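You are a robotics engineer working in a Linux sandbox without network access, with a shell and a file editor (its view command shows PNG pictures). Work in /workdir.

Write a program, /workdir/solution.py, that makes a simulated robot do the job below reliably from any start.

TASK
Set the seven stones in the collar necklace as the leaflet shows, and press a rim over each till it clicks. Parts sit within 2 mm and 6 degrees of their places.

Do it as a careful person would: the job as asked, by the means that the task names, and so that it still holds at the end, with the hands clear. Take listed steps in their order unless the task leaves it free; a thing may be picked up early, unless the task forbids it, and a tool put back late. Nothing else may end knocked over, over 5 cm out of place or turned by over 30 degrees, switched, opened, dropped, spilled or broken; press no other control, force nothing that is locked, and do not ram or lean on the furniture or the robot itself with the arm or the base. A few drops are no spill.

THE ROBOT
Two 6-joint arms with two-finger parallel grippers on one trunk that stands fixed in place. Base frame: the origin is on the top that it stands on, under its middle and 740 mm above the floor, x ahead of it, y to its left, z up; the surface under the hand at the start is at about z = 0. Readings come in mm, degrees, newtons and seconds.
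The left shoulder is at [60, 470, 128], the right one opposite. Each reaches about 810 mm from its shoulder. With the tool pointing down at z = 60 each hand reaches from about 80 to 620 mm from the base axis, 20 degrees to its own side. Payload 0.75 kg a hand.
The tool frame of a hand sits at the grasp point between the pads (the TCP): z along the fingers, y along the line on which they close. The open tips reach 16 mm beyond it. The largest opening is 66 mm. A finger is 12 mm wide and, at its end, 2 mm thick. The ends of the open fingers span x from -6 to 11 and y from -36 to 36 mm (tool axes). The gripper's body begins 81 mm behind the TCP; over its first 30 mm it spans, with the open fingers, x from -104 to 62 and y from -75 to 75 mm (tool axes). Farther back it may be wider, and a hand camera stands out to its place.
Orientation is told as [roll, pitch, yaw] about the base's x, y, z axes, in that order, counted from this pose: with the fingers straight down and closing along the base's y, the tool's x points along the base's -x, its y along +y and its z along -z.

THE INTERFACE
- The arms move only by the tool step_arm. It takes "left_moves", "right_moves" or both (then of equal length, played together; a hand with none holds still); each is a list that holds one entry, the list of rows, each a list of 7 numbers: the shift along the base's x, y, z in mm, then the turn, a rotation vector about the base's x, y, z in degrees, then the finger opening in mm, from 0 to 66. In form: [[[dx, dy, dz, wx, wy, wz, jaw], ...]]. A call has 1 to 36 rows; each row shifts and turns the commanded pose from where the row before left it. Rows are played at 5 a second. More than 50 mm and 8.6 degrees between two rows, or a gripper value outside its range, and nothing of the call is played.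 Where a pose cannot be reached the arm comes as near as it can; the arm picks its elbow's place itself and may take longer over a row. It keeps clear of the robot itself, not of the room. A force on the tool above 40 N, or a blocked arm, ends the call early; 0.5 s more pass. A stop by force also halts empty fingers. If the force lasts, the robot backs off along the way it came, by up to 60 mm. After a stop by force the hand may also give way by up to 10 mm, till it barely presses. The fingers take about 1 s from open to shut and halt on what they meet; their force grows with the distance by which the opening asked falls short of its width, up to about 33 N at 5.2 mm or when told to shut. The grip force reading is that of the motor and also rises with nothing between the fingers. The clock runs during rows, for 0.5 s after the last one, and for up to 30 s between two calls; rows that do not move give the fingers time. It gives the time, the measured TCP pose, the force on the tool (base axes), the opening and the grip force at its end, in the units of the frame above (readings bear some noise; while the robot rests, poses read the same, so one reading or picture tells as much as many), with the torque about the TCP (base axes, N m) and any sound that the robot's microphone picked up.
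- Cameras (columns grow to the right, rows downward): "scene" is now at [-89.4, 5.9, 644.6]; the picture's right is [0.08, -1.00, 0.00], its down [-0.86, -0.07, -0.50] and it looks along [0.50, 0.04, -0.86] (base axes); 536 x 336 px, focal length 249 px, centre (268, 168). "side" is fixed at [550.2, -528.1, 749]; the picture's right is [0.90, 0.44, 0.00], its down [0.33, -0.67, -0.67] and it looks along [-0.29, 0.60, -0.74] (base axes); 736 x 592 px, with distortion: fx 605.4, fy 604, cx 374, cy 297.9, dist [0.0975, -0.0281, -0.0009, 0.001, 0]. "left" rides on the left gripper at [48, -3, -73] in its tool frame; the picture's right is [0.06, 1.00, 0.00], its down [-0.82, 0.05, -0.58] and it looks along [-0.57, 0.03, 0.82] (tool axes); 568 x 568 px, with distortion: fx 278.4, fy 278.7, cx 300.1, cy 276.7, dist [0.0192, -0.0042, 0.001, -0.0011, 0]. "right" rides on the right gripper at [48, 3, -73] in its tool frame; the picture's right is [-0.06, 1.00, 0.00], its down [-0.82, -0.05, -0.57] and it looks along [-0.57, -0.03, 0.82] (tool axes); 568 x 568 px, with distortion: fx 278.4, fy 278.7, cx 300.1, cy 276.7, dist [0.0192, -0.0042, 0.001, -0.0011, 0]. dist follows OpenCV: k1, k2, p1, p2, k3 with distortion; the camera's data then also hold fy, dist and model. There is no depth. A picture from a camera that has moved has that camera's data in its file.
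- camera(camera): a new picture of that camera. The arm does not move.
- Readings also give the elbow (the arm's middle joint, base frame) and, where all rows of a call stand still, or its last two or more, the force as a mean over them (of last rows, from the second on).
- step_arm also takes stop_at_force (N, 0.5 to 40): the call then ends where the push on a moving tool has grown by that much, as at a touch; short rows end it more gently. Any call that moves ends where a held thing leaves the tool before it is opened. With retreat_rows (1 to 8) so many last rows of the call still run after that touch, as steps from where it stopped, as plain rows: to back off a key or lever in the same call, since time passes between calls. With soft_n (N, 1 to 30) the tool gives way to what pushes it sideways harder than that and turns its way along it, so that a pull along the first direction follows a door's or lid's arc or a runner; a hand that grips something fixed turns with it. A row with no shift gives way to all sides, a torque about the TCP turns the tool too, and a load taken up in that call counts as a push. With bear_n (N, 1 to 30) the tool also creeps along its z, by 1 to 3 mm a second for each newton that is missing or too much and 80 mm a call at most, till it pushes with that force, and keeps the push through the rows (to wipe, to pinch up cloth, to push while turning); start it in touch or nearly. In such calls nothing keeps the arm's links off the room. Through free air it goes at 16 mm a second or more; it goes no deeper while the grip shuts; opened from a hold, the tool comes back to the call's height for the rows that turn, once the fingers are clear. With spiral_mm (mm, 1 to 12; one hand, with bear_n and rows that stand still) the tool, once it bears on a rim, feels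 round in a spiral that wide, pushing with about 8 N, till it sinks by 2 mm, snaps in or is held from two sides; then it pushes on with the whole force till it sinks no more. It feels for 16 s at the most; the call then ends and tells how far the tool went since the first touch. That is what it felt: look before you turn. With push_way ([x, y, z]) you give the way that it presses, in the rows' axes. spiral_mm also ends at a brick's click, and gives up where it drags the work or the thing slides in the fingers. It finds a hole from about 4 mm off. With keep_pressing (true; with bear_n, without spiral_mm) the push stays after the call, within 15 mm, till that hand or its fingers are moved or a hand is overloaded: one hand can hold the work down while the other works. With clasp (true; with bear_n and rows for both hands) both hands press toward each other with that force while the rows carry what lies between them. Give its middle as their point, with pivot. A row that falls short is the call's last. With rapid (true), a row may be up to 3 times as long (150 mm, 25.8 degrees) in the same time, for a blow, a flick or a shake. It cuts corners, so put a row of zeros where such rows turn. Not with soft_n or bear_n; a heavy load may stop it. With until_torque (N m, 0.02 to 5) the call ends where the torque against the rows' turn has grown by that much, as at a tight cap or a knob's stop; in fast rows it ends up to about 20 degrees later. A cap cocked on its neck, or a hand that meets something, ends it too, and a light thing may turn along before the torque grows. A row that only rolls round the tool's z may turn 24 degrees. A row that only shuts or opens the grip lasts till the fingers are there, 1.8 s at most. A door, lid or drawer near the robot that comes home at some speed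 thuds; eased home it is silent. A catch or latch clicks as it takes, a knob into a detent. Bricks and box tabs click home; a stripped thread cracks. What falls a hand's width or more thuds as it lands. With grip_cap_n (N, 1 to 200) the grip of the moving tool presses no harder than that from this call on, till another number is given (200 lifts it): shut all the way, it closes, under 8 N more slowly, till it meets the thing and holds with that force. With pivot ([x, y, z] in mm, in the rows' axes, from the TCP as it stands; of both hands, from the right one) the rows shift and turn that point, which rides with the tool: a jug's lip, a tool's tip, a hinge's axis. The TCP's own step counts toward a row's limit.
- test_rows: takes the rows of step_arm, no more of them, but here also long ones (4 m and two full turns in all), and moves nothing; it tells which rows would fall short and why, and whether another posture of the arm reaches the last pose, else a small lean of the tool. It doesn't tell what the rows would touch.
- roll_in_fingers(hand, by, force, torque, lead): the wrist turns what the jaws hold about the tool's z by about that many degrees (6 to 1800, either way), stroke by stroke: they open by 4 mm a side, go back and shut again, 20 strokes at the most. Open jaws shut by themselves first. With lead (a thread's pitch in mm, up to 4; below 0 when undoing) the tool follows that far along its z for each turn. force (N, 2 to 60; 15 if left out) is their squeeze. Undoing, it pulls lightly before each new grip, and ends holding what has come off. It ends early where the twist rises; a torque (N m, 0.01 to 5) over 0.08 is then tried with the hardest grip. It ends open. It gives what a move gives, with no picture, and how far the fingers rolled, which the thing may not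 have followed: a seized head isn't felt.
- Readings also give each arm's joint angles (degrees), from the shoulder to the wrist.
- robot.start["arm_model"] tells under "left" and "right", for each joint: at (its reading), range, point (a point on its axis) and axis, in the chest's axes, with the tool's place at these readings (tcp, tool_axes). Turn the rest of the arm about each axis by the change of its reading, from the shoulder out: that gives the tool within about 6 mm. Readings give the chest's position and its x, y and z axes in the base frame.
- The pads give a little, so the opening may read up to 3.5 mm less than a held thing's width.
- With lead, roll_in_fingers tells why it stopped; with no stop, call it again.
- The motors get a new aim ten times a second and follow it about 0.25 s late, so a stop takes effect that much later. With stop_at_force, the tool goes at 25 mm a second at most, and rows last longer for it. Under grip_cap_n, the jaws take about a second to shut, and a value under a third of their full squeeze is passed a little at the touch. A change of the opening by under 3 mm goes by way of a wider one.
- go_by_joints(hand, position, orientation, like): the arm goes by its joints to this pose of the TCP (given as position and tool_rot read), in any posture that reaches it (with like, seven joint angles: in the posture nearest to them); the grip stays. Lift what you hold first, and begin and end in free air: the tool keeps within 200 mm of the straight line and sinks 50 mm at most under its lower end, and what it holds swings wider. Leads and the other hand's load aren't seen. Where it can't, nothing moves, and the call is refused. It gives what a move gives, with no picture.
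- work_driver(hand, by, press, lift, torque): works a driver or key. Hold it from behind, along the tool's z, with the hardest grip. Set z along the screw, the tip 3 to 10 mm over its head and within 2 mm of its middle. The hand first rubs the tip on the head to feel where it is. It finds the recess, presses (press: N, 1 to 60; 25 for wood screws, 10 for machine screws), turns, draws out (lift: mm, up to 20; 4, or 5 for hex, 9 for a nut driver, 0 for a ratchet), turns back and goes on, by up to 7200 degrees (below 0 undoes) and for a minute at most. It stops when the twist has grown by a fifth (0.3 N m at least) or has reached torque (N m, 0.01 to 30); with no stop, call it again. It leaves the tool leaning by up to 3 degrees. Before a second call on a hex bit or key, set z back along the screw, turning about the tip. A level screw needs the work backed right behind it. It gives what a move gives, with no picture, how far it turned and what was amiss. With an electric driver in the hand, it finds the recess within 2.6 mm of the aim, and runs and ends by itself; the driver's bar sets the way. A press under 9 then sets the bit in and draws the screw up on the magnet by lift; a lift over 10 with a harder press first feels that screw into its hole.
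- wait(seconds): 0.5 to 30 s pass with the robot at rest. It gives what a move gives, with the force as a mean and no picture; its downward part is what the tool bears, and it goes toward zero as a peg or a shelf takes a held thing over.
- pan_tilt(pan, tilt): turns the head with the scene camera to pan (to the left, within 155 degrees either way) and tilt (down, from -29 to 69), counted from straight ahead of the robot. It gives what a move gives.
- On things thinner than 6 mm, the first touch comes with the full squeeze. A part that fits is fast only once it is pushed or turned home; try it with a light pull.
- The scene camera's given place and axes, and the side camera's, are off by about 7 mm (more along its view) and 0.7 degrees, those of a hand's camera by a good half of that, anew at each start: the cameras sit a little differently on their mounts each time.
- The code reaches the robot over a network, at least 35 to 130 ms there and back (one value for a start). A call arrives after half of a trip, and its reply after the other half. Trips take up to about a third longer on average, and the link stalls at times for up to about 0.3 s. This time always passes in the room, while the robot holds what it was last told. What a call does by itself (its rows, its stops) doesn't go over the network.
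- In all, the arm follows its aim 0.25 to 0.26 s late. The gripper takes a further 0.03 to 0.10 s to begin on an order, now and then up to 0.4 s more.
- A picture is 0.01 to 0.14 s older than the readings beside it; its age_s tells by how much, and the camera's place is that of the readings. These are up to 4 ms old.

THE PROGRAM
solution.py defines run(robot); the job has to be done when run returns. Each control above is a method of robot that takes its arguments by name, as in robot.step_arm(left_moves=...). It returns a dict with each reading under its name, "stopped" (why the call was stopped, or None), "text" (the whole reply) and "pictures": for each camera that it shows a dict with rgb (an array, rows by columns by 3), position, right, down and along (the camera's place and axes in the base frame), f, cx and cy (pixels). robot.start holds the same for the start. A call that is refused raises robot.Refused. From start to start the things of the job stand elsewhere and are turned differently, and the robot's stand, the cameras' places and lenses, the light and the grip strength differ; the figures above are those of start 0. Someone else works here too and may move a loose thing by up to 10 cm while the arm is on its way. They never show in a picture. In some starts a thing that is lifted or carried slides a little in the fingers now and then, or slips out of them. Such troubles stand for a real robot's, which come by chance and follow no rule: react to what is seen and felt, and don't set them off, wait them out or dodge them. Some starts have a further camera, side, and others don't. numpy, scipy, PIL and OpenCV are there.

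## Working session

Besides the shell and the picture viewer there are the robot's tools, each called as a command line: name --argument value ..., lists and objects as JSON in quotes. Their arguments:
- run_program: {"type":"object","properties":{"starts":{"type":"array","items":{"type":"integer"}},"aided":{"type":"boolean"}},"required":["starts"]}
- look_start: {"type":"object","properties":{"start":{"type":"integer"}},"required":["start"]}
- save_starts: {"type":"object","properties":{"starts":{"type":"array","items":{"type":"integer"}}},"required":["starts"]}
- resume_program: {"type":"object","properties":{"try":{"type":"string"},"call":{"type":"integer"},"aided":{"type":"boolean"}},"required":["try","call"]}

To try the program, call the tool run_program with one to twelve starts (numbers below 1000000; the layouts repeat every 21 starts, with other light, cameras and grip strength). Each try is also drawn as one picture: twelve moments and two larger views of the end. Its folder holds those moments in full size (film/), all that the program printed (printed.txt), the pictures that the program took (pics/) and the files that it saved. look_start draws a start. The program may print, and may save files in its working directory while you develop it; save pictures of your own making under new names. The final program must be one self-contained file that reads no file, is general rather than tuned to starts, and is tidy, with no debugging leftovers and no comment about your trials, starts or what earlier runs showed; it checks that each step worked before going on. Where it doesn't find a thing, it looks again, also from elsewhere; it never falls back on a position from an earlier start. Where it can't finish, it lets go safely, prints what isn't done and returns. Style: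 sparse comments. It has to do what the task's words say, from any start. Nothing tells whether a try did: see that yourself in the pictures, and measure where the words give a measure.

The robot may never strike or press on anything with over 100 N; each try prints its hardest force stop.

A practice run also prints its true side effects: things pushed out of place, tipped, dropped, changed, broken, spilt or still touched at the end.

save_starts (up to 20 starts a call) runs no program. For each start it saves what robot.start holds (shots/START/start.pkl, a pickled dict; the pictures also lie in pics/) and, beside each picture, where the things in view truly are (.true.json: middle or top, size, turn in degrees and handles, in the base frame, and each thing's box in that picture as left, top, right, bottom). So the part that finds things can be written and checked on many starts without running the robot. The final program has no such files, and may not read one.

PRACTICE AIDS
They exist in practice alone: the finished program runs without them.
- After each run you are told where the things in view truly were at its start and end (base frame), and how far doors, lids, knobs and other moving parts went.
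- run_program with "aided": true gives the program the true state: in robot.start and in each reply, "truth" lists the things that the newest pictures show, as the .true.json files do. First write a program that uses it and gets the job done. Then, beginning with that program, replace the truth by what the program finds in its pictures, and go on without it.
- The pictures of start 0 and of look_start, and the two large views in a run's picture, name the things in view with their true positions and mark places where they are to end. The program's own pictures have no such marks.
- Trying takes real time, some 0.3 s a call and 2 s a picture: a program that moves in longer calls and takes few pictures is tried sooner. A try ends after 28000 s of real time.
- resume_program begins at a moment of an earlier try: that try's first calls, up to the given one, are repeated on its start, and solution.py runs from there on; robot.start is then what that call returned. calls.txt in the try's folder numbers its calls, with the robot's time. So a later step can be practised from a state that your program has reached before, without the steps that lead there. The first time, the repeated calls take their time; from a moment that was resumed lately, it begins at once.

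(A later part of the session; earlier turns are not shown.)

run_program --starts '[55,56,57,63,64,66,70,73,75,76,77,78]' --aided true

```text
start 55: the program ran to its end; ended at 2278 s after 768 calls; force stops 2, the hardest at 51 N; side effects: none; picture: runs/021_start55/film.png
truly, at the start (base frame, mm): turquoise cabochon middle [251.0, 265.0, 14.0], turned -139.0 degrees; carnelian cabochon middle [390.0, 298.0, 22.0], turned 127.0 degrees; carnelian cabochon middle [390.0, 174.0, 22.0], turned 164.0 degrees; moonstone cabochon middle [300.0, 259.0, 22.0], turned -159.0 degrees; moonstone cabochon middle [300.0, 167.0, 22.0], turned -122.0 degrees; lapis cabochon middle [300.0, 213.0, 22.0], turned -85.0 degrees; lapis cabochon middle [300.0, 305.0, 22.0], turned -48.0 degrees; large bezel rim middle [390.0, -176.0, 20.0], turned 90.0 degrees; medium bezel rim middle [390.0, -114.0, 20.0], turned 90.0 degrees; medium bezel rim middle [390.0, -238.0, 20.0], turned 90.0 degrees; small bezel rim middle [300.0, -245.0, 20.0], turned 90.0 degrees; small bezel rim middle [300.0, -199.0, 20.0], turned 90.0 degrees; small bezel rim middle [300.0, -153.0, 20.0], turned 90.0 degrees; small bezel rim middle [300.0, -107.0, 20.0], turned 90.0 degrees; collar setting block middle [335.0, 30.0, 24.0], turned -90.0 degrees; green work board middle [375.0, 30.0, 8.0], turned -90.0 degrees
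truly, at the end (base frame, mm): turquoise cabochon middle [267.0, 19.0, 44.0], turned -155.0 degrees; carnelian cabochon middle [275.0, -18.0, 43.0], turned 167.0 degrees; carnelian cabochon middle [276.0, 55.0, 43.0], turned 154.0 degrees; moonstone cabochon middle [295.0, 80.0, 43.0], turned 155.0 degrees; moonstone cabochon middle [314.0, 139.0, 14.0], turned -77.0 degrees; lapis cabochon middle [302.0, 211.0, 22.0], turned -85.0 degrees; lapis cabochon middle [302.0, 303.0, 22.0], turned -48.0 degrees; large bezel rim middle [392.0, -178.0, 20.0], turned 90.0 degrees; medium bezel rim middle [392.0, -116.0, 20.0], turned 90.0 degrees; medium bezel rim middle [392.0, -240.0, 20.0], turned 90.0 degrees; small bezel rim middle [302.0, -247.0, 20.0], turned 90.0 degrees; small bezel rim middle [302.0, -201.0, 20.0], turned 90.0 degrees; small bezel rim middle [302.0, -155.0, 20.0], turned 90.0 degrees; small bezel rim middle [302.0, -109.0, 20.0], turned 90.0 degrees; purple cloth middle [377.0, -423.0, 0.0], its own corners [[249.0, -293.0, 1.0], [245.0, -542.0, 1.0], [497.0, -549.0, 1.0], [501.0, -300.0, 2.0]], 100% lying open; collar setting block middle [341.0, 18.0, 24.0], turned -91.0 degrees
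injected drop
the left arm was stopped: stopped in row 5 (left hand): the force on the tool passed its limit at 51 N (the readings are from after the stop); the commanded pose is now the measured one
the left arm was stopped: stopped in row 5 (left hand): the force on the tool passed its limit at 48 N (the readings are from after the stop); the commanded pose is now the measured one
the left hand does not settle
the left hand does not settle
the left hand does not settle
the moonstone is no longer where it was
the left hand does not settle
the moonstone is no longer where it was
the left hand does not settle
the moonstone is no longer where it was
the left hand does not settle
the fingers did not close on a moonstone
the fingers did not close on a moonstone
the fingers did not close on a moonstone
the moonstone for cup 6 cannot be found or set
Not done (cups counted from the left): moonstone at cup 6, lapis at cup 1, lapis at cup 7, large rim at cup 4, medium rim at cup 3, medium rim at cup 5, small rim at cup 2, small rim at cup 6, small rim at cup 1, small rim at cup 7
END calls 768 pics 241 sim 2278 real 3016 cpu 294

start 56: the program ran to its end; ended at 681 s after 326 calls; force stops 0; side effects: none; picture: runs/021_start56/film.png
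truly, at the start (base frame, mm): turquoise cabochon middle [415.0, 295.0, 10.0], turned 44.0 degrees; carnelian cabochon middle [340.0, 248.0, 22.0], turned 127.0 degrees; carnelian cabochon middle [340.0, 124.0, 22.0], turned 164.0 degrees; moonstone cabochon middle [250.0, 209.0, 22.0], turned -159.0 degrees; moonstone cabochon middle [250.0, 117.0, 22.0], turned -122.0 degrees; lapis cabochon middle [250.0, 163.0, 22.0], turned -85.0 degrees; lapis cabochon middle [250.0, 255.0, 22.0], turned -48.0 degrees; large bezel rim middle [340.0, -226.0, 20.0], turned 90.0 degrees; medium bezel rim middle [340.0, -164.0, 20.0], turned 90.0 degrees; medium bezel rim middle [340.0, -288.0, 20.0], turned 90.0 degrees; small bezel rim middle [250.0, -295.0, 20.0], turned 90.0 degrees; small bezel rim middle [250.0, -249.0, 20.0], turned 90.0 degrees; small bezel rim middle [250.0, -203.0, 20.0], turned 90.0 degrees; small bezel rim middle [250.0, -157.0, 20.0], turned 90.0 degrees; collar setting block middle [285.0, -20.0, 24.0], turned -90.0 degrees; green work board middle [325.0, -20.0, 8.0], turned -90.0 degrees
truly, at the end (base frame, mm): turquoise cabochon middle [210.0, -23.0, 44.0], turned 94.0 degrees; carnelian cabochon middle [219.0, -59.0, 43.0], turned 167.0 degrees; carnelian cabochon middle [218.0, 14.0, 43.0], turned 155.0 degrees; moonstone cabochon middle [238.0, -85.0, 43.0], turned -81.0 degrees; moonstone cabochon middle [236.0, 40.0, 43.0], turned 177.0 degrees; lapis cabochon middle [261.0, 57.0, 43.0], turned -150.0 degrees; lapis cabochon middle [263.0, -101.0, 43.0], turned 45.0 degrees; large bezel rim middle [210.0, -23.0, 41.0], turned 76.0 degrees; medium bezel rim middle [218.0, 14.0, 41.0], turned 51.0 degrees; medium bezel rim middle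 [218.0, -59.0, 41.0], turned 103.0 degrees; small bezel rim middle [263.0, -101.0, 41.0], turned 157.0 degrees; small bezel rim middle [261.0, 57.0, 41.0], turned 9.0 degrees; small bezel rim middle [237.0, -85.0, 41.0], turned 137.0 degrees; small bezel rim middle [236.0, 40.0, 41.0], turned 58.0 degrees; purple cloth middle [327.0, -473.0, 0.0], its own corners [[199.0, -343.0, 1.0], [195.0, -592.0, 1.0], [447.0, -599.0, 1.0], [451.0, -350.0, 2.0]], 100% lying open; collar setting block middle [284.0, -22.0, 24.0], turned -89.0 degrees
injected drop
injected drop
injected drop
All stones and rims are set.
END calls 326 pics 79 sim 681 real 1196 cpu 33

start 57: the program ran to its end; ended at 694 s after 318 calls; force stops 0; side effects: none; picture: runs/021_start57/film.png
truly, at the start (base frame, mm): turquoise cabochon middle [427.0, 282.0, 14.0], turned 172.0 degrees; carnelian cabochon middle [340.0, 348.0, 22.0], turned 127.0 degrees; carnelian cabochon middle [340.0, 224.0, 22.0], turned 164.0 degrees; moonstone cabochon middle [250.0, 309.0, 22.0], turned -159.0 degrees; moonstone cabochon middle [250.0, 217.0, 22.0], turned -122.0 degrees; lapis cabochon middle [250.0, 263.0, 22.0], turned -85.0 degrees; lapis cabochon middle [250.0, 355.0, 22.0], turned -48.0 degrees; large bezel rim middle [340.0, -126.0, 20.0], turned 90.0 degrees; medium bezel rim middle [340.0, -64.0, 20.0], turned 90.0 degrees; medium bezel rim middle [340.0, -188.0, 20.0], turned 90.0 degrees; small bezel rim middle [250.0, -195.0, 20.0], turned 90.0 degrees; small bezel rim middle [250.0, -149.0, 20.0], turned 90.0 degrees; small bezel rim middle [250.0, -103.0, 20.0], turned 90.0 degrees; small bezel rim middle [250.0, -57.0, 20.0], turned 90.0 degrees; collar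 setting block middle [285.0, 80.0, 24.0], turned -90.0 degrees; green work board middle [325.0, 80.0, 8.0], turned -90.0 degrees
truly, at the end (base frame, mm): turquoise cabochon middle [211.0, 80.0, 44.0], turned -158.0 degrees; carnelian cabochon middle [219.0, 43.0, 43.0], turned 168.0 degrees; carnelian cabochon middle [218.0, 116.0, 43.0], turned 154.0 degrees; moonstone cabochon middle [238.0, 18.0, 43.0], turned -115.0 degrees; moonstone cabochon middle [237.0, 142.0, 43.0], turned 177.0 degrees; lapis cabochon middle [262.0, 158.0, 43.0], turned -151.0 degrees; lapis cabochon middle [262.0, 1.0, 43.0], turned 18.0 degrees; large bezel rim middle [211.0, 80.0, 41.0], turned -74.0 degrees; medium bezel rim middle [219.0, 116.0, 41.0], turned -128.0 degrees; medium bezel rim middle [219.0, 43.0, 41.0], turned 101.0 degrees; small bezel rim middle [262.0, 1.0, 41.0], turned 166.0 degrees; small bezel rim middle [262.0, 159.0, 41.0], turned -137.0 degrees; small bezel rim middle [238.0, 17.0, 41.0], turned 137.0 degrees; small bezel rim middle [237.0, 142.0, 41.0], turned -79.0 degrees; purple cloth middle [327.0, -373.0, 0.0], its own corners [[199.0, -243.0, 1.0], [195.0, -492.0, 1.0], [447.0, -499.0, 1.0], [451.0, -250.0, 2.0]], 100% lying open; collar setting block middle [285.0, 80.0, 24.0], turned -90.0 degrees
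injected drop
the left arm was stopped: stopped in row 34 (left hand): the held thing left the tool; the commanded pose is now the measured one
the small rim is no longer where it was
All stones and rims are set.
END calls 318 pics 87 sim 694 real 1194 cpu 34

start 63: the program ran to its end; ended at 670 s after 313 calls; force stops 0; side effects: none; picture: runs/021_start63/film.png
truly, at the start (base frame, mm): turquoise cabochon middle [186.0, 225.0, 14.0], turned -119.0 degrees; carnelian cabochon middle [340.0, 248.0, 22.0], turned 127.0 degrees; carnelian cabochon middle [340.0, 124.0, 22.0], turned 164.0 degrees; moonstone cabochon middle [250.0, 209.0, 22.0], turned -159.0 degrees; moonstone cabochon middle [250.0, 117.0, 22.0], turned -122.0 degrees; lapis cabochon middle [250.0, 163.0, 22.0], turned -85.0 degrees; lapis cabochon middle [250.0, 255.0, 22.0], turned -48.0 degrees; large bezel rim middle [340.0, -226.0, 20.0], turned 90.0 degrees; medium bezel rim middle [340.0, -164.0, 20.0], turned 90.0 degrees; medium bezel rim middle [340.0, -288.0, 20.0], turned 90.0 degrees; small bezel rim middle [250.0, -295.0, 20.0], turned 90.0 degrees; small bezel rim middle [250.0, -249.0, 20.0], turned 90.0 degrees; small bezel rim middle [250.0, -203.0, 20.0], turned 90.0 degrees; small bezel rim middle [250.0, -157.0, 20.0], turned 90.0 degrees; collar setting block middle [285.0, -20.0, 24.0], turned -90.0 degrees; green work board middle [325.0, -20.0, 8.0], turned -90.0 degrees
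truly, at the end (base frame, mm): turquoise cabochon middle [211.0, -20.0, 44.0], turned -134.0 degrees; carnelian cabochon middle [219.0, -57.0, 43.0], turned 168.0 degrees; carnelian cabochon middle [219.0, 16.0, 43.0], turned 166.0 degrees; moonstone cabochon middle [237.0, -82.0, 43.0], turned -80.0 degrees; moonstone cabochon middle [237.0, 42.0, 43.0], turned 177.0 degrees; lapis cabochon middle [263.0, 59.0, 43.0], turned -151.0 degrees; lapis cabochon middle [263.0, -99.0, 43.0], turned 34.0 degrees; large bezel rim middle [211.0, -20.0, 41.0], turned 75.0 degrees; medium bezel rim middle [219.0, 16.0, 41.0], turned 51.0 degrees; medium bezel rim middle [219.0, -57.0, 41.0], turned 100.0 degrees; small bezel rim middle [262.0, -99.0, 41.0], turned 156.0 degrees; small bezel rim middle [262.0, 59.0, 41.0], turned 8.0 degrees; small bezel rim middle [238.0, -83.0, 41.0], turned 137.0 degrees; small bezel rim middle [237.0, 42.0, 41.0], turned -68.0 degrees; purple cloth middle [327.0, -474.0, 0.0], its own corners [[199.0, -343.0, 1.0], [194.0, -592.0, 1.0], [447.0, -599.0, 1.0], [451.0, -350.0, 2.0]], 100% lying open; collar setting block middle [285.0, -20.0, 24.0], turned -90.0 degrees
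injected drop
injected drop
injected drop
All stones and rims are set.
END calls 313 pics 83 sim 670 real 1163 cpu 35

start 64: the program ran to its end; ended at 598 s after 281 calls; force stops 0; side effects: none; picture: runs/021_start64/film.png
truly, at the start (base frame, mm): turquoise cabochon middle [438.0, 249.0, 14.0], turned -24.0 degrees; carnelian cabochon middle [340.0, 248.0, 22.0], turned 127.0 degrees; carnelian cabochon middle [340.0, 124.0, 22.0], turned 164.0 degrees; moonstone cabochon middle [250.0, 209.0, 22.0], turned -159.0 degrees; moonstone cabochon middle [250.0, 117.0, 22.0], turned -122.0 degrees; lapis cabochon middle [250.0, 163.0, 22.0], turned -85.0 degrees; lapis cabochon middle [250.0, 255.0, 22.0], turned -48.0 degrees; large bezel rim middle [340.0, -226.0, 20.0], turned 90.0 degrees; medium bezel rim middle [340.0, -164.0, 20.0], turned 90.0 degrees; medium bezel rim middle [340.0, -288.0, 20.0], turned 90.0 degrees; small bezel rim middle [250.0, -295.0, 20.0], turned 90.0 degrees; small bezel rim middle [250.0, -249.0, 20.0], turned 90.0 degrees; small bezel rim middle [250.0, -203.0, 20.0], turned 90.0 degrees; small bezel rim middle [250.0, -157.0, 20.0], turned 90.0 degrees; collar setting block middle [285.0, -20.0, 24.0], turned -90.0 degrees; green work board middle [325.0, -20.0, 8.0], turned -90.0 degrees
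truly, at the end (base frame, mm): turquoise cabochon middle [210.0, -21.0, 44.0], turned -11.0 degrees; carnelian cabochon middle [218.0, -57.0, 43.0], turned 168.0 degrees; carnelian cabochon middle [218.0, 15.0, 43.0], turned 154.0 degrees; moonstone cabochon middle [237.0, -83.0, 43.0], turned -97.0 degrees; moonstone cabochon middle [237.0, 41.0, 43.0], turned 176.0 degrees; lapis cabochon middle [261.0, 58.0, 43.0], turned -150.0 degrees; lapis cabochon middle [262.0, -100.0, 43.0], turned 33.0 degrees; large bezel rim middle [210.0, -21.0, 41.0], turned 75.0 degrees; medium bezel rim middle [218.0, 15.0, 41.0], turned 51.0 degrees; medium bezel rim middle [218.0, -57.0, 41.0], turned 101.0 degrees; small bezel rim middle [262.0, -100.0, 41.0], turned 156.0 degrees; small bezel rim middle [261.0, 58.0, 41.0], turned 9.0 degrees; small bezel rim middle [237.0, -83.0, 41.0], turned 136.0 degrees; small bezel rim middle [236.0, 41.0, 41.0], turned 43.0 degrees; purple cloth middle [327.0, -473.0, 0.0], its own corners [[199.0, -343.0, 1.0], [195.0, -592.0, 1.0], [447.0, -599.0, 1.0], [451.0, -350.0, 2.0]], 100% lying open; collar setting block middle [284.0, -21.0, 24.0], turned -90.0 degrees
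the turquoise is no longer where it was
All stones and rims are set.
END calls 281 pics 74 sim 598 real 1120 cpu 27

start 66: the program ran to its end; ended at 1502 s after 587 calls; force stops 0; side effects: none; picture: runs/021_start66/film.png
truly, at the start (base frame, mm): turquoise cabochon middle [410.0, 306.0, 14.0], turned -55.0 degrees; carnelian cabochon middle [340.0, 348.0, 22.0], turned 127.0 degrees; carnelian cabochon middle [340.0, 224.0, 22.0], turned 164.0 degrees; moonstone cabochon middle [250.0, 309.0, 22.0], turned -159.0 degrees; moonstone cabochon middle [250.0, 217.0, 22.0], turned -122.0 degrees; lapis cabochon middle [250.0, 263.0, 22.0], turned -85.0 degrees; lapis cabochon middle [250.0, 355.0, 22.0], turned -48.0 degrees; large bezel rim middle [340.0, -126.0, 20.0], turned 90.0 degrees; medium bezel rim middle [340.0, -64.0, 20.0], turned 90.0 degrees; medium bezel rim middle [340.0, -188.0, 20.0], turned 90.0 degrees; small bezel rim middle [250.0, -195.0, 20.0], turned 90.0 degrees; small bezel rim middle [250.0, -149.0, 20.0], turned 90.0 degrees; small bezel rim middle [250.0, -103.0, 20.0], turned 90.0 degrees; small bezel rim middle [250.0, -57.0, 20.0], turned 90.0 degrees; collar setting block middle [285.0, 80.0, 24.0], turned -90.0 degrees; green work board middle [325.0, 80.0, 8.0], turned -90.0 degrees
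truly, at the end (base frame, mm): turquoise cabochon middle [211.0, 81.0, 44.0], turned -40.0 degrees; carnelian cabochon middle [219.0, 45.0, 43.0], turned 169.0 degrees; carnelian cabochon middle [219.0, 117.0, 43.0], turned 154.0 degrees; moonstone cabochon middle [238.0, 18.0, 43.0], turned -112.0 degrees; moonstone cabochon middle [238.0, 143.0, 43.0], turned 177.0 degrees; lapis cabochon middle [263.0, 160.0, 43.0], turned 155.0 degrees; lapis cabochon middle [263.0, 2.0, 43.0], turned 18.0 degrees; large bezel rim middle [211.0, 81.0, 41.0], turned -83.0 degrees; medium bezel rim middle [219.0, 117.0, 41.0], turned -148.0 degrees; medium bezel rim middle [219.0, 44.0, 41.0], turned 101.0 degrees; small bezel rim middle [263.0, 2.0, 41.0], turned 157.0 degrees; small bezel rim middle [263.0, 159.0, 41.0], turned -151.0 degrees; small bezel rim middle [238.0, 18.0, 41.0], turned 137.0 degrees; small bezel rim middle [238.0, 143.0, 41.0], turned -152.0 degrees; purple cloth middle [327.0, -373.0, 0.0], its own corners [[199.0, -243.0, 1.0], [195.0, -492.0, 1.0], [447.0, -499.0, 1.0], [451.0, -250.0, 2.0]], 100% lying open; collar setting block middle [285.0, 81.0, 24.0], turned -90.0 degrees
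injected drop
injected drop
the medium rim slipped out of the fingers
injected drop
the fingers did not close on a small rim
the fingers did not close on a small rim
All stones and rims are set.
END calls 587 pics 158 sim 1502 real 2145 cpu 115

start 70: the program ran to its end; ended at 827 s after 346 calls; force stops 0; side effects: none; picture: runs/021_start70/film.png
truly, at the start (base frame, mm): turquoise cabochon middle [202.0, 117.0, 6.0], turned -94.0 degrees; carnelian cabochon middle [390.0, 248.0, 22.0], turned 127.0 degrees; carnelian cabochon middle [390.0, 124.0, 22.0], turned 164.0 degrees; moonstone cabochon middle [300.0, 209.0, 22.0], turned -159.0 degrees; moonstone cabochon middle [300.0, 117.0, 22.0], turned -122.0 degrees; lapis cabochon middle [300.0, 163.0, 22.0], turned -85.0 degrees; lapis cabochon middle [300.0, 255.0, 22.0], turned -48.0 degrees; large bezel rim middle [390.0, -226.0, 20.0], turned 90.0 degrees; medium bezel rim middle [390.0, -164.0, 20.0], turned 90.0 degrees; medium bezel rim middle [390.0, -288.0, 20.0], turned 90.0 degrees; small bezel rim middle [300.0, -295.0, 20.0], turned 90.0 degrees; small bezel rim middle [300.0, -249.0, 20.0], turned 90.0 degrees; small bezel rim middle [300.0, -203.0, 20.0], turned 90.0 degrees; small bezel rim middle [300.0, -157.0, 20.0], turned 90.0 degrees; collar setting block middle [335.0, -20.0, 24.0], turned -90.0 degrees; green work board middle [375.0, -20.0, 8.0], turned -90.0 degrees
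truly, at the end (base frame, mm): turquoise cabochon middle [260.0, -23.0, 44.0], turned -123.0 degrees; carnelian cabochon middle [269.0, -59.0, 43.0], turned -159.0 degrees; carnelian cabochon middle [268.0, 14.0, 43.0], turned 155.0 degrees; moonstone cabochon middle [288.0, -85.0, 43.0], turned -80.0 degrees; moonstone cabochon middle [286.0, 40.0, 43.0], turned 177.0 degrees; lapis cabochon middle [311.0, 57.0, 43.0], turned -151.0 degrees; lapis cabochon middle [313.0, -101.0, 43.0], turned 49.0 degrees; large bezel rim middle [260.0, -23.0, 41.0], turned 76.0 degrees; medium bezel rim middle [268.0, 14.0, 41.0], turned 51.0 degrees; medium bezel rim middle [269.0, -59.0, 41.0], turned 102.0 degrees; small bezel rim middle [313.0, -101.0, 41.0], turned 157.0 degrees; small bezel rim middle [311.0, 57.0, 41.0], turned -44.0 degrees; small bezel rim middle [288.0, -85.0, 41.0], turned 137.0 degrees; small bezel rim middle [286.0, 40.0, 41.0], turned 44.0 degrees; purple cloth middle [377.0, -473.0, 0.0], its own corners [[249.0, -343.0, 1.0], [245.0, -592.0, 1.0], [497.0, -599.0, 1.0], [501.0, -350.0, 2.0]], 100% lying open; collar setting block middle [334.0, -22.0, 24.0], turned -89.0 degrees
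injected drop
All stones and rims are set.
END calls 346 pics 94 sim 827 real 1382 cpu 49

start 73: the program ran to its end; ended at 627 s after 284 calls; force stops 0; side effects: none; picture: runs/021_start73/film.png
truly, at the start (base frame, mm): turquoise cabochon middle [338.0, 425.0, 6.0], turned 159.0 degrees; carnelian cabochon middle [340.0, 348.0, 22.0], turned 127.0 degrees; carnelian cabochon middle [340.0, 224.0, 22.0], turned 164.0 degrees; moonstone cabochon middle [250.0, 309.0, 22.0], turned -159.0 degrees; moonstone cabochon middle [250.0, 217.0, 22.0], turned -122.0 degrees; lapis cabochon middle [250.0, 263.0, 22.0], turned -85.0 degrees; lapis cabochon middle [250.0, 355.0, 22.0], turned -48.0 degrees; large bezel rim middle [340.0, -126.0, 20.0], turned 90.0 degrees; medium bezel rim middle [340.0, -64.0, 20.0], turned 90.0 degrees; medium bezel rim middle [340.0, -188.0, 20.0], turned 90.0 degrees; small bezel rim middle [250.0, -195.0, 20.0], turned 90.0 degrees; small bezel rim middle [250.0, -149.0, 20.0], turned 90.0 degrees; small bezel rim middle [250.0, -103.0, 20.0], turned 90.0 degrees; small bezel rim middle [250.0, -57.0, 20.0], turned 90.0 degrees; collar setting block middle [285.0, 80.0, 24.0], turned -90.0 degrees; green work board middle [325.0, 80.0, 8.0], turned -90.0 degrees
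truly, at the end (base frame, mm): turquoise cabochon middle [211.0, 79.0, 44.0], turned 160.0 degrees; carnelian cabochon middle [218.0, 43.0, 43.0], turned 168.0 degrees; carnelian cabochon middle [219.0, 116.0, 43.0], turned 155.0 degrees; moonstone cabochon middle [237.0, 17.0, 43.0], turned -112.0 degrees; moonstone cabochon middle [237.0, 141.0, 43.0], turned 176.0 degrees; lapis cabochon middle [262.0, 158.0, 43.0], turned -151.0 degrees; lapis cabochon middle [262.0, 0.0, 43.0], turned 18.0 degrees; large bezel rim middle [210.0, 79.0, 41.0], turned -104.0 degrees; medium bezel rim middle [218.0, 115.0, 41.0], turned -129.0 degrees; medium bezel rim middle [219.0, 43.0, 41.0], turned 101.0 degrees; small bezel rim middle [262.0, 0.0, 41.0], turned 156.0 degrees; small bezel rim middle [262.0, 158.0, 41.0], turned -157.0 degrees; small bezel rim middle [237.0, 17.0, 41.0], turned 136.0 degrees; small bezel rim middle [237.0, 141.0, 41.0], turned -106.0 degrees; purple cloth middle [327.0, -373.0, 0.0], its own corners [[199.0, -243.0, 1.0], [195.0, -492.0, 1.0], [447.0, -499.0, 1.0], [451.0, -250.0, 2.0]], 100% lying open; collar setting block middle [284.0, 79.0, 24.0], turned -90.0 degrees
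All stones and rims are set.
END calls 284 pics 72 sim 627 real 1147 cpu 24

start 75: the program ran to its end; ended at 2220 s after 805 calls; force stops 0; side effects: none; picture: runs/021_start75/film.png
truly, at the start (base frame, mm): turquoise cabochon middle [427.0, 325.0, 14.0], turned 5.0 degrees; carnelian cabochon middle [340.0, 298.0, 22.0], turned 127.0 degrees; carnelian cabochon middle [340.0, 174.0, 22.0], turned 164.0 degrees; moonstone cabochon middle [250.0, 259.0, 22.0], turned -159.0 degrees; moonstone cabochon middle [250.0, 167.0, 22.0], turned -122.0 degrees; lapis cabochon middle [250.0, 213.0, 22.0], turned -85.0 degrees; lapis cabochon middle [250.0, 305.0, 22.0], turned -48.0 degrees; large bezel rim middle [340.0, -176.0, 20.0], turned 90.0 degrees; medium bezel rim middle [340.0, -114.0, 20.0], turned 90.0 degrees; medium bezel rim middle [340.0, -238.0, 20.0], turned 90.0 degrees; small bezel rim middle [250.0, -245.0, 20.0], turned 90.0 degrees; small bezel rim middle [250.0, -199.0, 20.0], turned 90.0 degrees; small bezel rim middle [250.0, -153.0, 20.0], turned 90.0 degrees; small bezel rim middle [250.0, -107.0, 20.0], turned 90.0 degrees; collar setting block middle [285.0, 30.0, 24.0], turned -90.0 degrees; green work board middle [325.0, 30.0, 8.0], turned -90.0 degrees
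truly, at the end (base frame, mm): turquoise cabochon middle [215.0, 39.0, 44.0], turned 21.0 degrees; carnelian cabochon middle [224.0, 3.0, 43.0], turned 169.0 degrees; carnelian cabochon middle [223.0, 75.0, 43.0], turned 155.0 degrees; moonstone cabochon middle [243.0, -23.0, 43.0], turned -112.0 degrees; moonstone cabochon middle [241.0, 102.0, 43.0], turned -180.0 degrees; lapis cabochon middle [266.0, 118.0, 43.0], turned -151.0 degrees; lapis cabochon middle [267.0, -39.0, 43.0], turned -4.0 degrees; large bezel rim middle [215.0, 39.0, 41.0], turned 76.0 degrees; medium bezel rim middle [223.0, 76.0, 41.0], turned 52.0 degrees; medium bezel rim middle [223.0, 3.0, 41.0], turned -178.0 degrees; small bezel rim middle [271.0, -95.0, 12.0], turned 177.0 degrees; small bezel rim middle [266.0, 119.0, 41.0], turned 9.0 degrees; small bezel rim middle [242.0, -23.0, 41.0], turned 137.0 degrees; small bezel rim middle [241.0, 102.0, 41.0], turned 58.0 degrees; purple cloth middle [327.0, -424.0, 0.0], its own corners [[199.0, -293.0, 1.0], [194.0, -542.0, 1.0], [447.0, -549.0, 1.0], [451.0, -300.0, 2.0]], 100% lying open; collar setting block middle [289.0, 40.0, 24.0], turned -89.0 degrees
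injected drop
the lapis does not sit in its place
the fingers did not close on a lapis
injected drop
injected drop
injected drop
the right hand does not settle
the fingers did not close on a small rim
the right hand does not settle
the right hand does not settle
the fingers did not close on a small rim
the fingers did not close on a small rim
the fingers did not close on a small rim
the right hand does not settle
the right hand does not settle
the small rim is no longer where it was
the small rim is no longer where it was
the small rim for cup 7 cannot be found or set
Not done (cups counted from the left): small rim at cup 7
END calls 805 pics 233 sim 2220 real 2988 cpu 201

start 76: the program ran to its end; ended at 3788 s after 1268 calls; force stops 0; side effects: none; picture: runs/021_start76/film.png
truly, at the start (base frame, mm): turquoise cabochon middle [251.0, 265.0, 14.0], turned -139.0 degrees; carnelian cabochon middle [390.0, 298.0, 22.0], turned 127.0 degrees; carnelian cabochon middle [390.0, 174.0, 22.0], turned 164.0 degrees; moonstone cabochon middle [300.0, 259.0, 22.0], turned -159.0 degrees; moonstone cabochon middle [300.0, 167.0, 22.0], turned -122.0 degrees; lapis cabochon middle [300.0, 213.0, 22.0], turned -85.0 degrees; lapis cabochon middle [300.0, 305.0, 22.0], turned -48.0 degrees; large bezel rim middle [390.0, -176.0, 20.0], turned 90.0 degrees; medium bezel rim middle [390.0, -114.0, 20.0], turned 90.0 degrees; medium bezel rim middle [390.0, -238.0, 20.0], turned 90.0 degrees; small bezel rim middle [300.0, -245.0, 20.0], turned 90.0 degrees; small bezel rim middle [300.0, -199.0, 20.0], turned 90.0 degrees; small bezel rim middle [300.0, -153.0, 20.0], turned 90.0 degrees; small bezel rim middle [300.0, -107.0, 20.0], turned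 90.0 degrees; collar setting block middle [335.0, 30.0, 24.0], turned -90.0 degrees; green work board middle [375.0, 30.0, 8.0], turned -90.0 degrees
truly, at the end (base frame, mm): turquoise cabochon middle [261.0, 29.0, 44.0], turned -155.0 degrees; carnelian cabochon middle [269.0, -7.0, 43.0], turned 167.0 degrees; carnelian cabochon middle [269.0, 65.0, 43.0], turned 155.0 degrees; moonstone cabochon middle [287.0, -33.0, 43.0], turned -112.0 degrees; moonstone cabochon middle [288.0, 92.0, 43.0], turned 177.0 degrees; lapis cabochon middle [313.0, 108.0, 43.0], turned -148.0 degrees; lapis cabochon middle [312.0, -49.0, 43.0], turned 159.0 degrees; large bezel rim middle [261.0, 29.0, 41.0], turned -90.0 degrees; medium bezel rim middle [269.0, 66.0, 41.0], turned -115.0 degrees; medium bezel rim middle [269.0, -7.0, 41.0], turned 100.0 degrees; small bezel rim middle [313.0, 108.0, 41.0], turned -142.0 degrees; small bezel rim middle [195.0, 43.0, 13.0], turned -100.0 degrees; small bezel rim middle [287.0, -33.0, 41.0], turned 137.0 degrees; small bezel rim middle [288.0, 92.0, 41.0], turned -92.0 degrees; purple cloth middle [377.0, -424.0, 0.0], its own corners [[249.0, -293.0, 1.0], [244.0, -542.0, 1.0], [497.0, -549.0, 1.0], [501.0, -300.0, 2.0]], 100% lying open; collar setting block middle [335.0, 29.0, 24.0], turned -90.0 degrees
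the small rim did not click
injected drop
the small rim is no longer where it was
the small rim is no longer where it was
the small rim is no longer where it was
the fingers did not close on a small rim
the fingers did not close on a small rim
the fingers did not close on a small rim
the small rim is no longer where it was
the small rim is no longer where it was
the small rim is no longer where it was
the small rim is no longer where it was
the fingers did not close on a small rim
the fingers did not close on a small rim
the fingers did not close on a small rim
the small rim is no longer where it was
the small rim is no longer where it was
the small rim is no longer where it was
the small rim is no longer where it was
the fingers did not close on a small rim
the small rim for cup 7 cannot be found or set
Not done (cups counted from the left): small rim at cup 7
END calls 1268 pics 408 sim 3788 real 4441 cpu 361

start 77: the program ran to its end; ended at 648 s after 312 calls; force stops 0; side effects: none; picture: runs/021_start77/film.png
truly, at the start (base frame, mm): turquoise cabochon middle [415.0, 295.0, 10.0], turned 44.0 degrees; carnelian cabochon middle [340.0, 248.0, 22.0], turned 127.0 degrees; carnelian cabochon middle [340.0, 124.0, 22.0], turned 164.0 degrees; moonstone cabochon middle [250.0, 209.0, 22.0], turned -159.0 degrees; moonstone cabochon middle [250.0, 117.0, 22.0], turned -122.0 degrees; lapis cabochon middle [250.0, 163.0, 22.0], turned -85.0 degrees; lapis cabochon middle [250.0, 255.0, 22.0], turned -48.0 degrees; large bezel rim middle [340.0, -226.0, 20.0], turned 90.0 degrees; medium bezel rim middle [340.0, -164.0, 20.0], turned 90.0 degrees; medium bezel rim middle [340.0, -288.0, 20.0], turned 90.0 degrees; small bezel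 rim middle [250.0, -295.0, 20.0], turned 90.0 degrees; small bezel rim middle [250.0, -249.0, 20.0], turned 90.0 degrees; small bezel rim middle [250.0, -203.0, 20.0], turned 90.0 degrees; small bezel rim middle [250.0, -157.0, 20.0], turned 90.0 degrees; collar setting block middle [285.0, -20.0, 24.0], turned -90.0 degrees; green work board middle [325.0, -20.0, 8.0], turned -90.0 degrees
truly, at the end (base frame, mm): turquoise cabochon middle [211.0, -20.0, 44.0], turned 75.0 degrees; carnelian cabochon middle [219.0, -57.0, 43.0], turned 168.0 degrees; carnelian cabochon middle [219.0, 16.0, 43.0], turned 154.0 degrees; moonstone cabochon middle [238.0, -83.0, 43.0], turned -60.0 degrees; moonstone cabochon middle [238.0, 42.0, 43.0], turned 177.0 degrees; lapis cabochon middle [262.0, 59.0, 43.0], turned -151.0 degrees; lapis cabochon middle [263.0, -99.0, 43.0], turned 48.0 degrees; large bezel rim middle [211.0, -20.0, 41.0], turned 75.0 degrees; medium bezel rim middle [219.0, 16.0, 41.0], turned 51.0 degrees; medium bezel rim middle [219.0, -57.0, 41.0], turned 100.0 degrees; small bezel rim middle [263.0, -99.0, 41.0], turned 157.0 degrees; small bezel rim middle [262.0, 59.0, 41.0], turned 8.0 degrees; small bezel rim middle [238.0, -83.0, 41.0], turned 136.0 degrees; small bezel rim middle [237.0, 42.0, 41.0], turned 58.0 degrees; purple cloth middle [327.0, -473.0, 0.0], its own corners [[199.0, -343.0, 1.0], [195.0, -592.0, 1.0], [447.0, -599.0, 1.0], [451.0, -350.0, 2.0]], 100% lying open; collar setting block middle [285.0, -20.0, 24.0], turned -90.0 degrees
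injected drop
All stones and rims are set.
END calls 312 pics 76 sim 648 real 1203 cpu 27

start 78: the program ran to its end; ended at 1450 s after 581 calls; force stops 0; side effects: none; picture: runs/021_start78/film.png
truly, at the start (base frame, mm): turquoise cabochon middle [427.0, 282.0, 14.0], turned 171.0 degrees; carnelian cabochon middle [340.0, 348.0, 22.0], turned 127.0 degrees; carnelian cabochon middle [340.0, 224.0, 22.0], turned 164.0 degrees; moonstone cabochon middle [250.0, 309.0, 22.0], turned -159.0 degrees; moonstone cabochon middle [250.0, 217.0, 22.0], turned -122.0 degrees; lapis cabochon middle [250.0, 263.0, 22.0], turned -85.0 degrees; lapis cabochon middle [250.0, 355.0, 22.0], turned -48.0 degrees; large bezel rim middle [340.0, -126.0, 20.0], turned 90.0 degrees; medium bezel rim middle [340.0, -64.0, 20.0], turned 90.0 degrees; medium bezel rim middle [340.0, -188.0, 20.0], turned 90.0 degrees; small bezel rim middle [250.0, -195.0, 20.0], turned 90.0 degrees; small bezel rim middle [250.0, -149.0, 20.0], turned 90.0 degrees; small bezel rim middle [250.0, -103.0, 20.0], turned 90.0 degrees; small bezel rim middle [250.0, -57.0, 20.0], turned 90.0 degrees; purple cloth middle [327.0, -374.0, 0.0], its own corners [[199.0, -243.0, 1.0], [194.0, -492.0, 1.0], [447.0, -499.0, 1.0], [451.0, -250.0, 2.0]], 100% lying open; collar setting block middle [285.0, 80.0, 24.0], turned -90.0 degrees
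truly, at the end (base frame, mm): turquoise cabochon middle [211.0, 81.0, 44.0], turned -159.0 degrees; carnelian cabochon middle [219.0, 44.0, 43.0], turned 167.0 degrees; carnelian cabochon middle [219.0, 117.0, 43.0], turned 154.0 degrees; moonstone cabochon middle [237.0, 19.0, 43.0], turned -112.0 degrees; moonstone cabochon middle [238.0, 143.0, 43.0], turned 176.0 degrees; lapis cabochon middle [262.0, 159.0, 43.0], turned -152.0 degrees; lapis cabochon middle [262.0, 2.0, 43.0], turned 51.0 degrees; large bezel rim middle [211.0, 81.0, 41.0], turned -130.0 degrees; medium bezel rim middle [219.0, 117.0, 41.0], turned 39.0 degrees; medium bezel rim middle [219.0, 44.0, 41.0], turned 100.0 degrees; small bezel rim middle [262.0, 2.0, 41.0], turned -60.0 degrees; small bezel rim middle [263.0, 160.0, 41.0], turned -157.0 degrees; small bezel rim middle [237.0, 18.0, 41.0], turned 137.0 degrees; small bezel rim middle [238.0, 143.0, 41.0], turned -151.0 degrees; purple cloth middle [327.0, -374.0, 0.0], its own corners [[199.0, -243.0, 1.0], [194.0, -492.0, 1.0], [447.0, -499.0, 1.0], [451.0, -250.0, 2.0]], 100% lying open; collar setting block middle [285.0, 81.0, 24.0], turned -90.0 degrees
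injected drop
injected drop
injected drop
injected drop
injected drop
the fingers did not close on a small rim
injected drop
All stones and rims are set.
END calls 581 pics 153 sim 1450 real 2140 cpu 99
```

```bash
cd /workdir; ls; wc -l src/*.py; cat mk.sh; cat ed.py
```

```text
P.json
P.pkl
__pycache__
a1.py
a2.py
a3.py
a4.py
a5.py
a6.py
a7.py
ba.py
ba2.py
collar.pkl
dev.py
e2.py
e3.py
e4.py
ed.py
f1.py
f2.py
f3.py
fingers.pkl
inhand.pkl
kin.py
lessons.pkl
lib.py
mk.sh
mont.py
pics
plot.py
runs
seqs.pkl
shots
solution.py
src
src_v1
src_v2
src_v3
start0
starts.pkl
t1.py
t10.py
t11.py
t12.py
t13.py
t2.py
t20.py
t21.py
t22.py
t23.py
t24.py
t25.py
t26.py
t27.py
t28.py
t29.py
t3.py
t30.py
t31.py
t32.py
t33.py
t4.py
t40.py
t41.py
t42.py
t43.py
t44.py
t45.py
t46.py
t47.py
t48.py
t49.py
t5.py
t50.pkl
t50.py
t51.py
t52.py
t53.py
t54.py
t55.py
t56.pkl
t56.py
t57.py
t58.py
t59.py
t6.py
t60.py
t61.py
t7.py
t8.py
t9.py
tab.py
x1.py
x2.py
x3.py
x4.py
x5.py
  153 src/a_geo.py
  237 src/b_edge.py
  242 src/c_bench.py
  389 src/d_hand.py
  312 src/e_job.py
  110 src/z_dev.py
 1443 total
#!/bin/bash
cd /workdir; cat src/[a-z]_*.py $1 > solution.py; python -m py_compile solution.py
def sub(f,a,b,n=1):
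    s=open(f).read(); assert s.count(a)>=1,(f,a); open(f,'w').write(s.replace(a,b) if n==0 else s.replace(a,b,n))
A,B,C,D,E,Z=['/workdir/src/'+x for x in('a_geo.py','b_edge.py','c_bench.py','d_hand.py','e_job.py','z_dev.py')]
```

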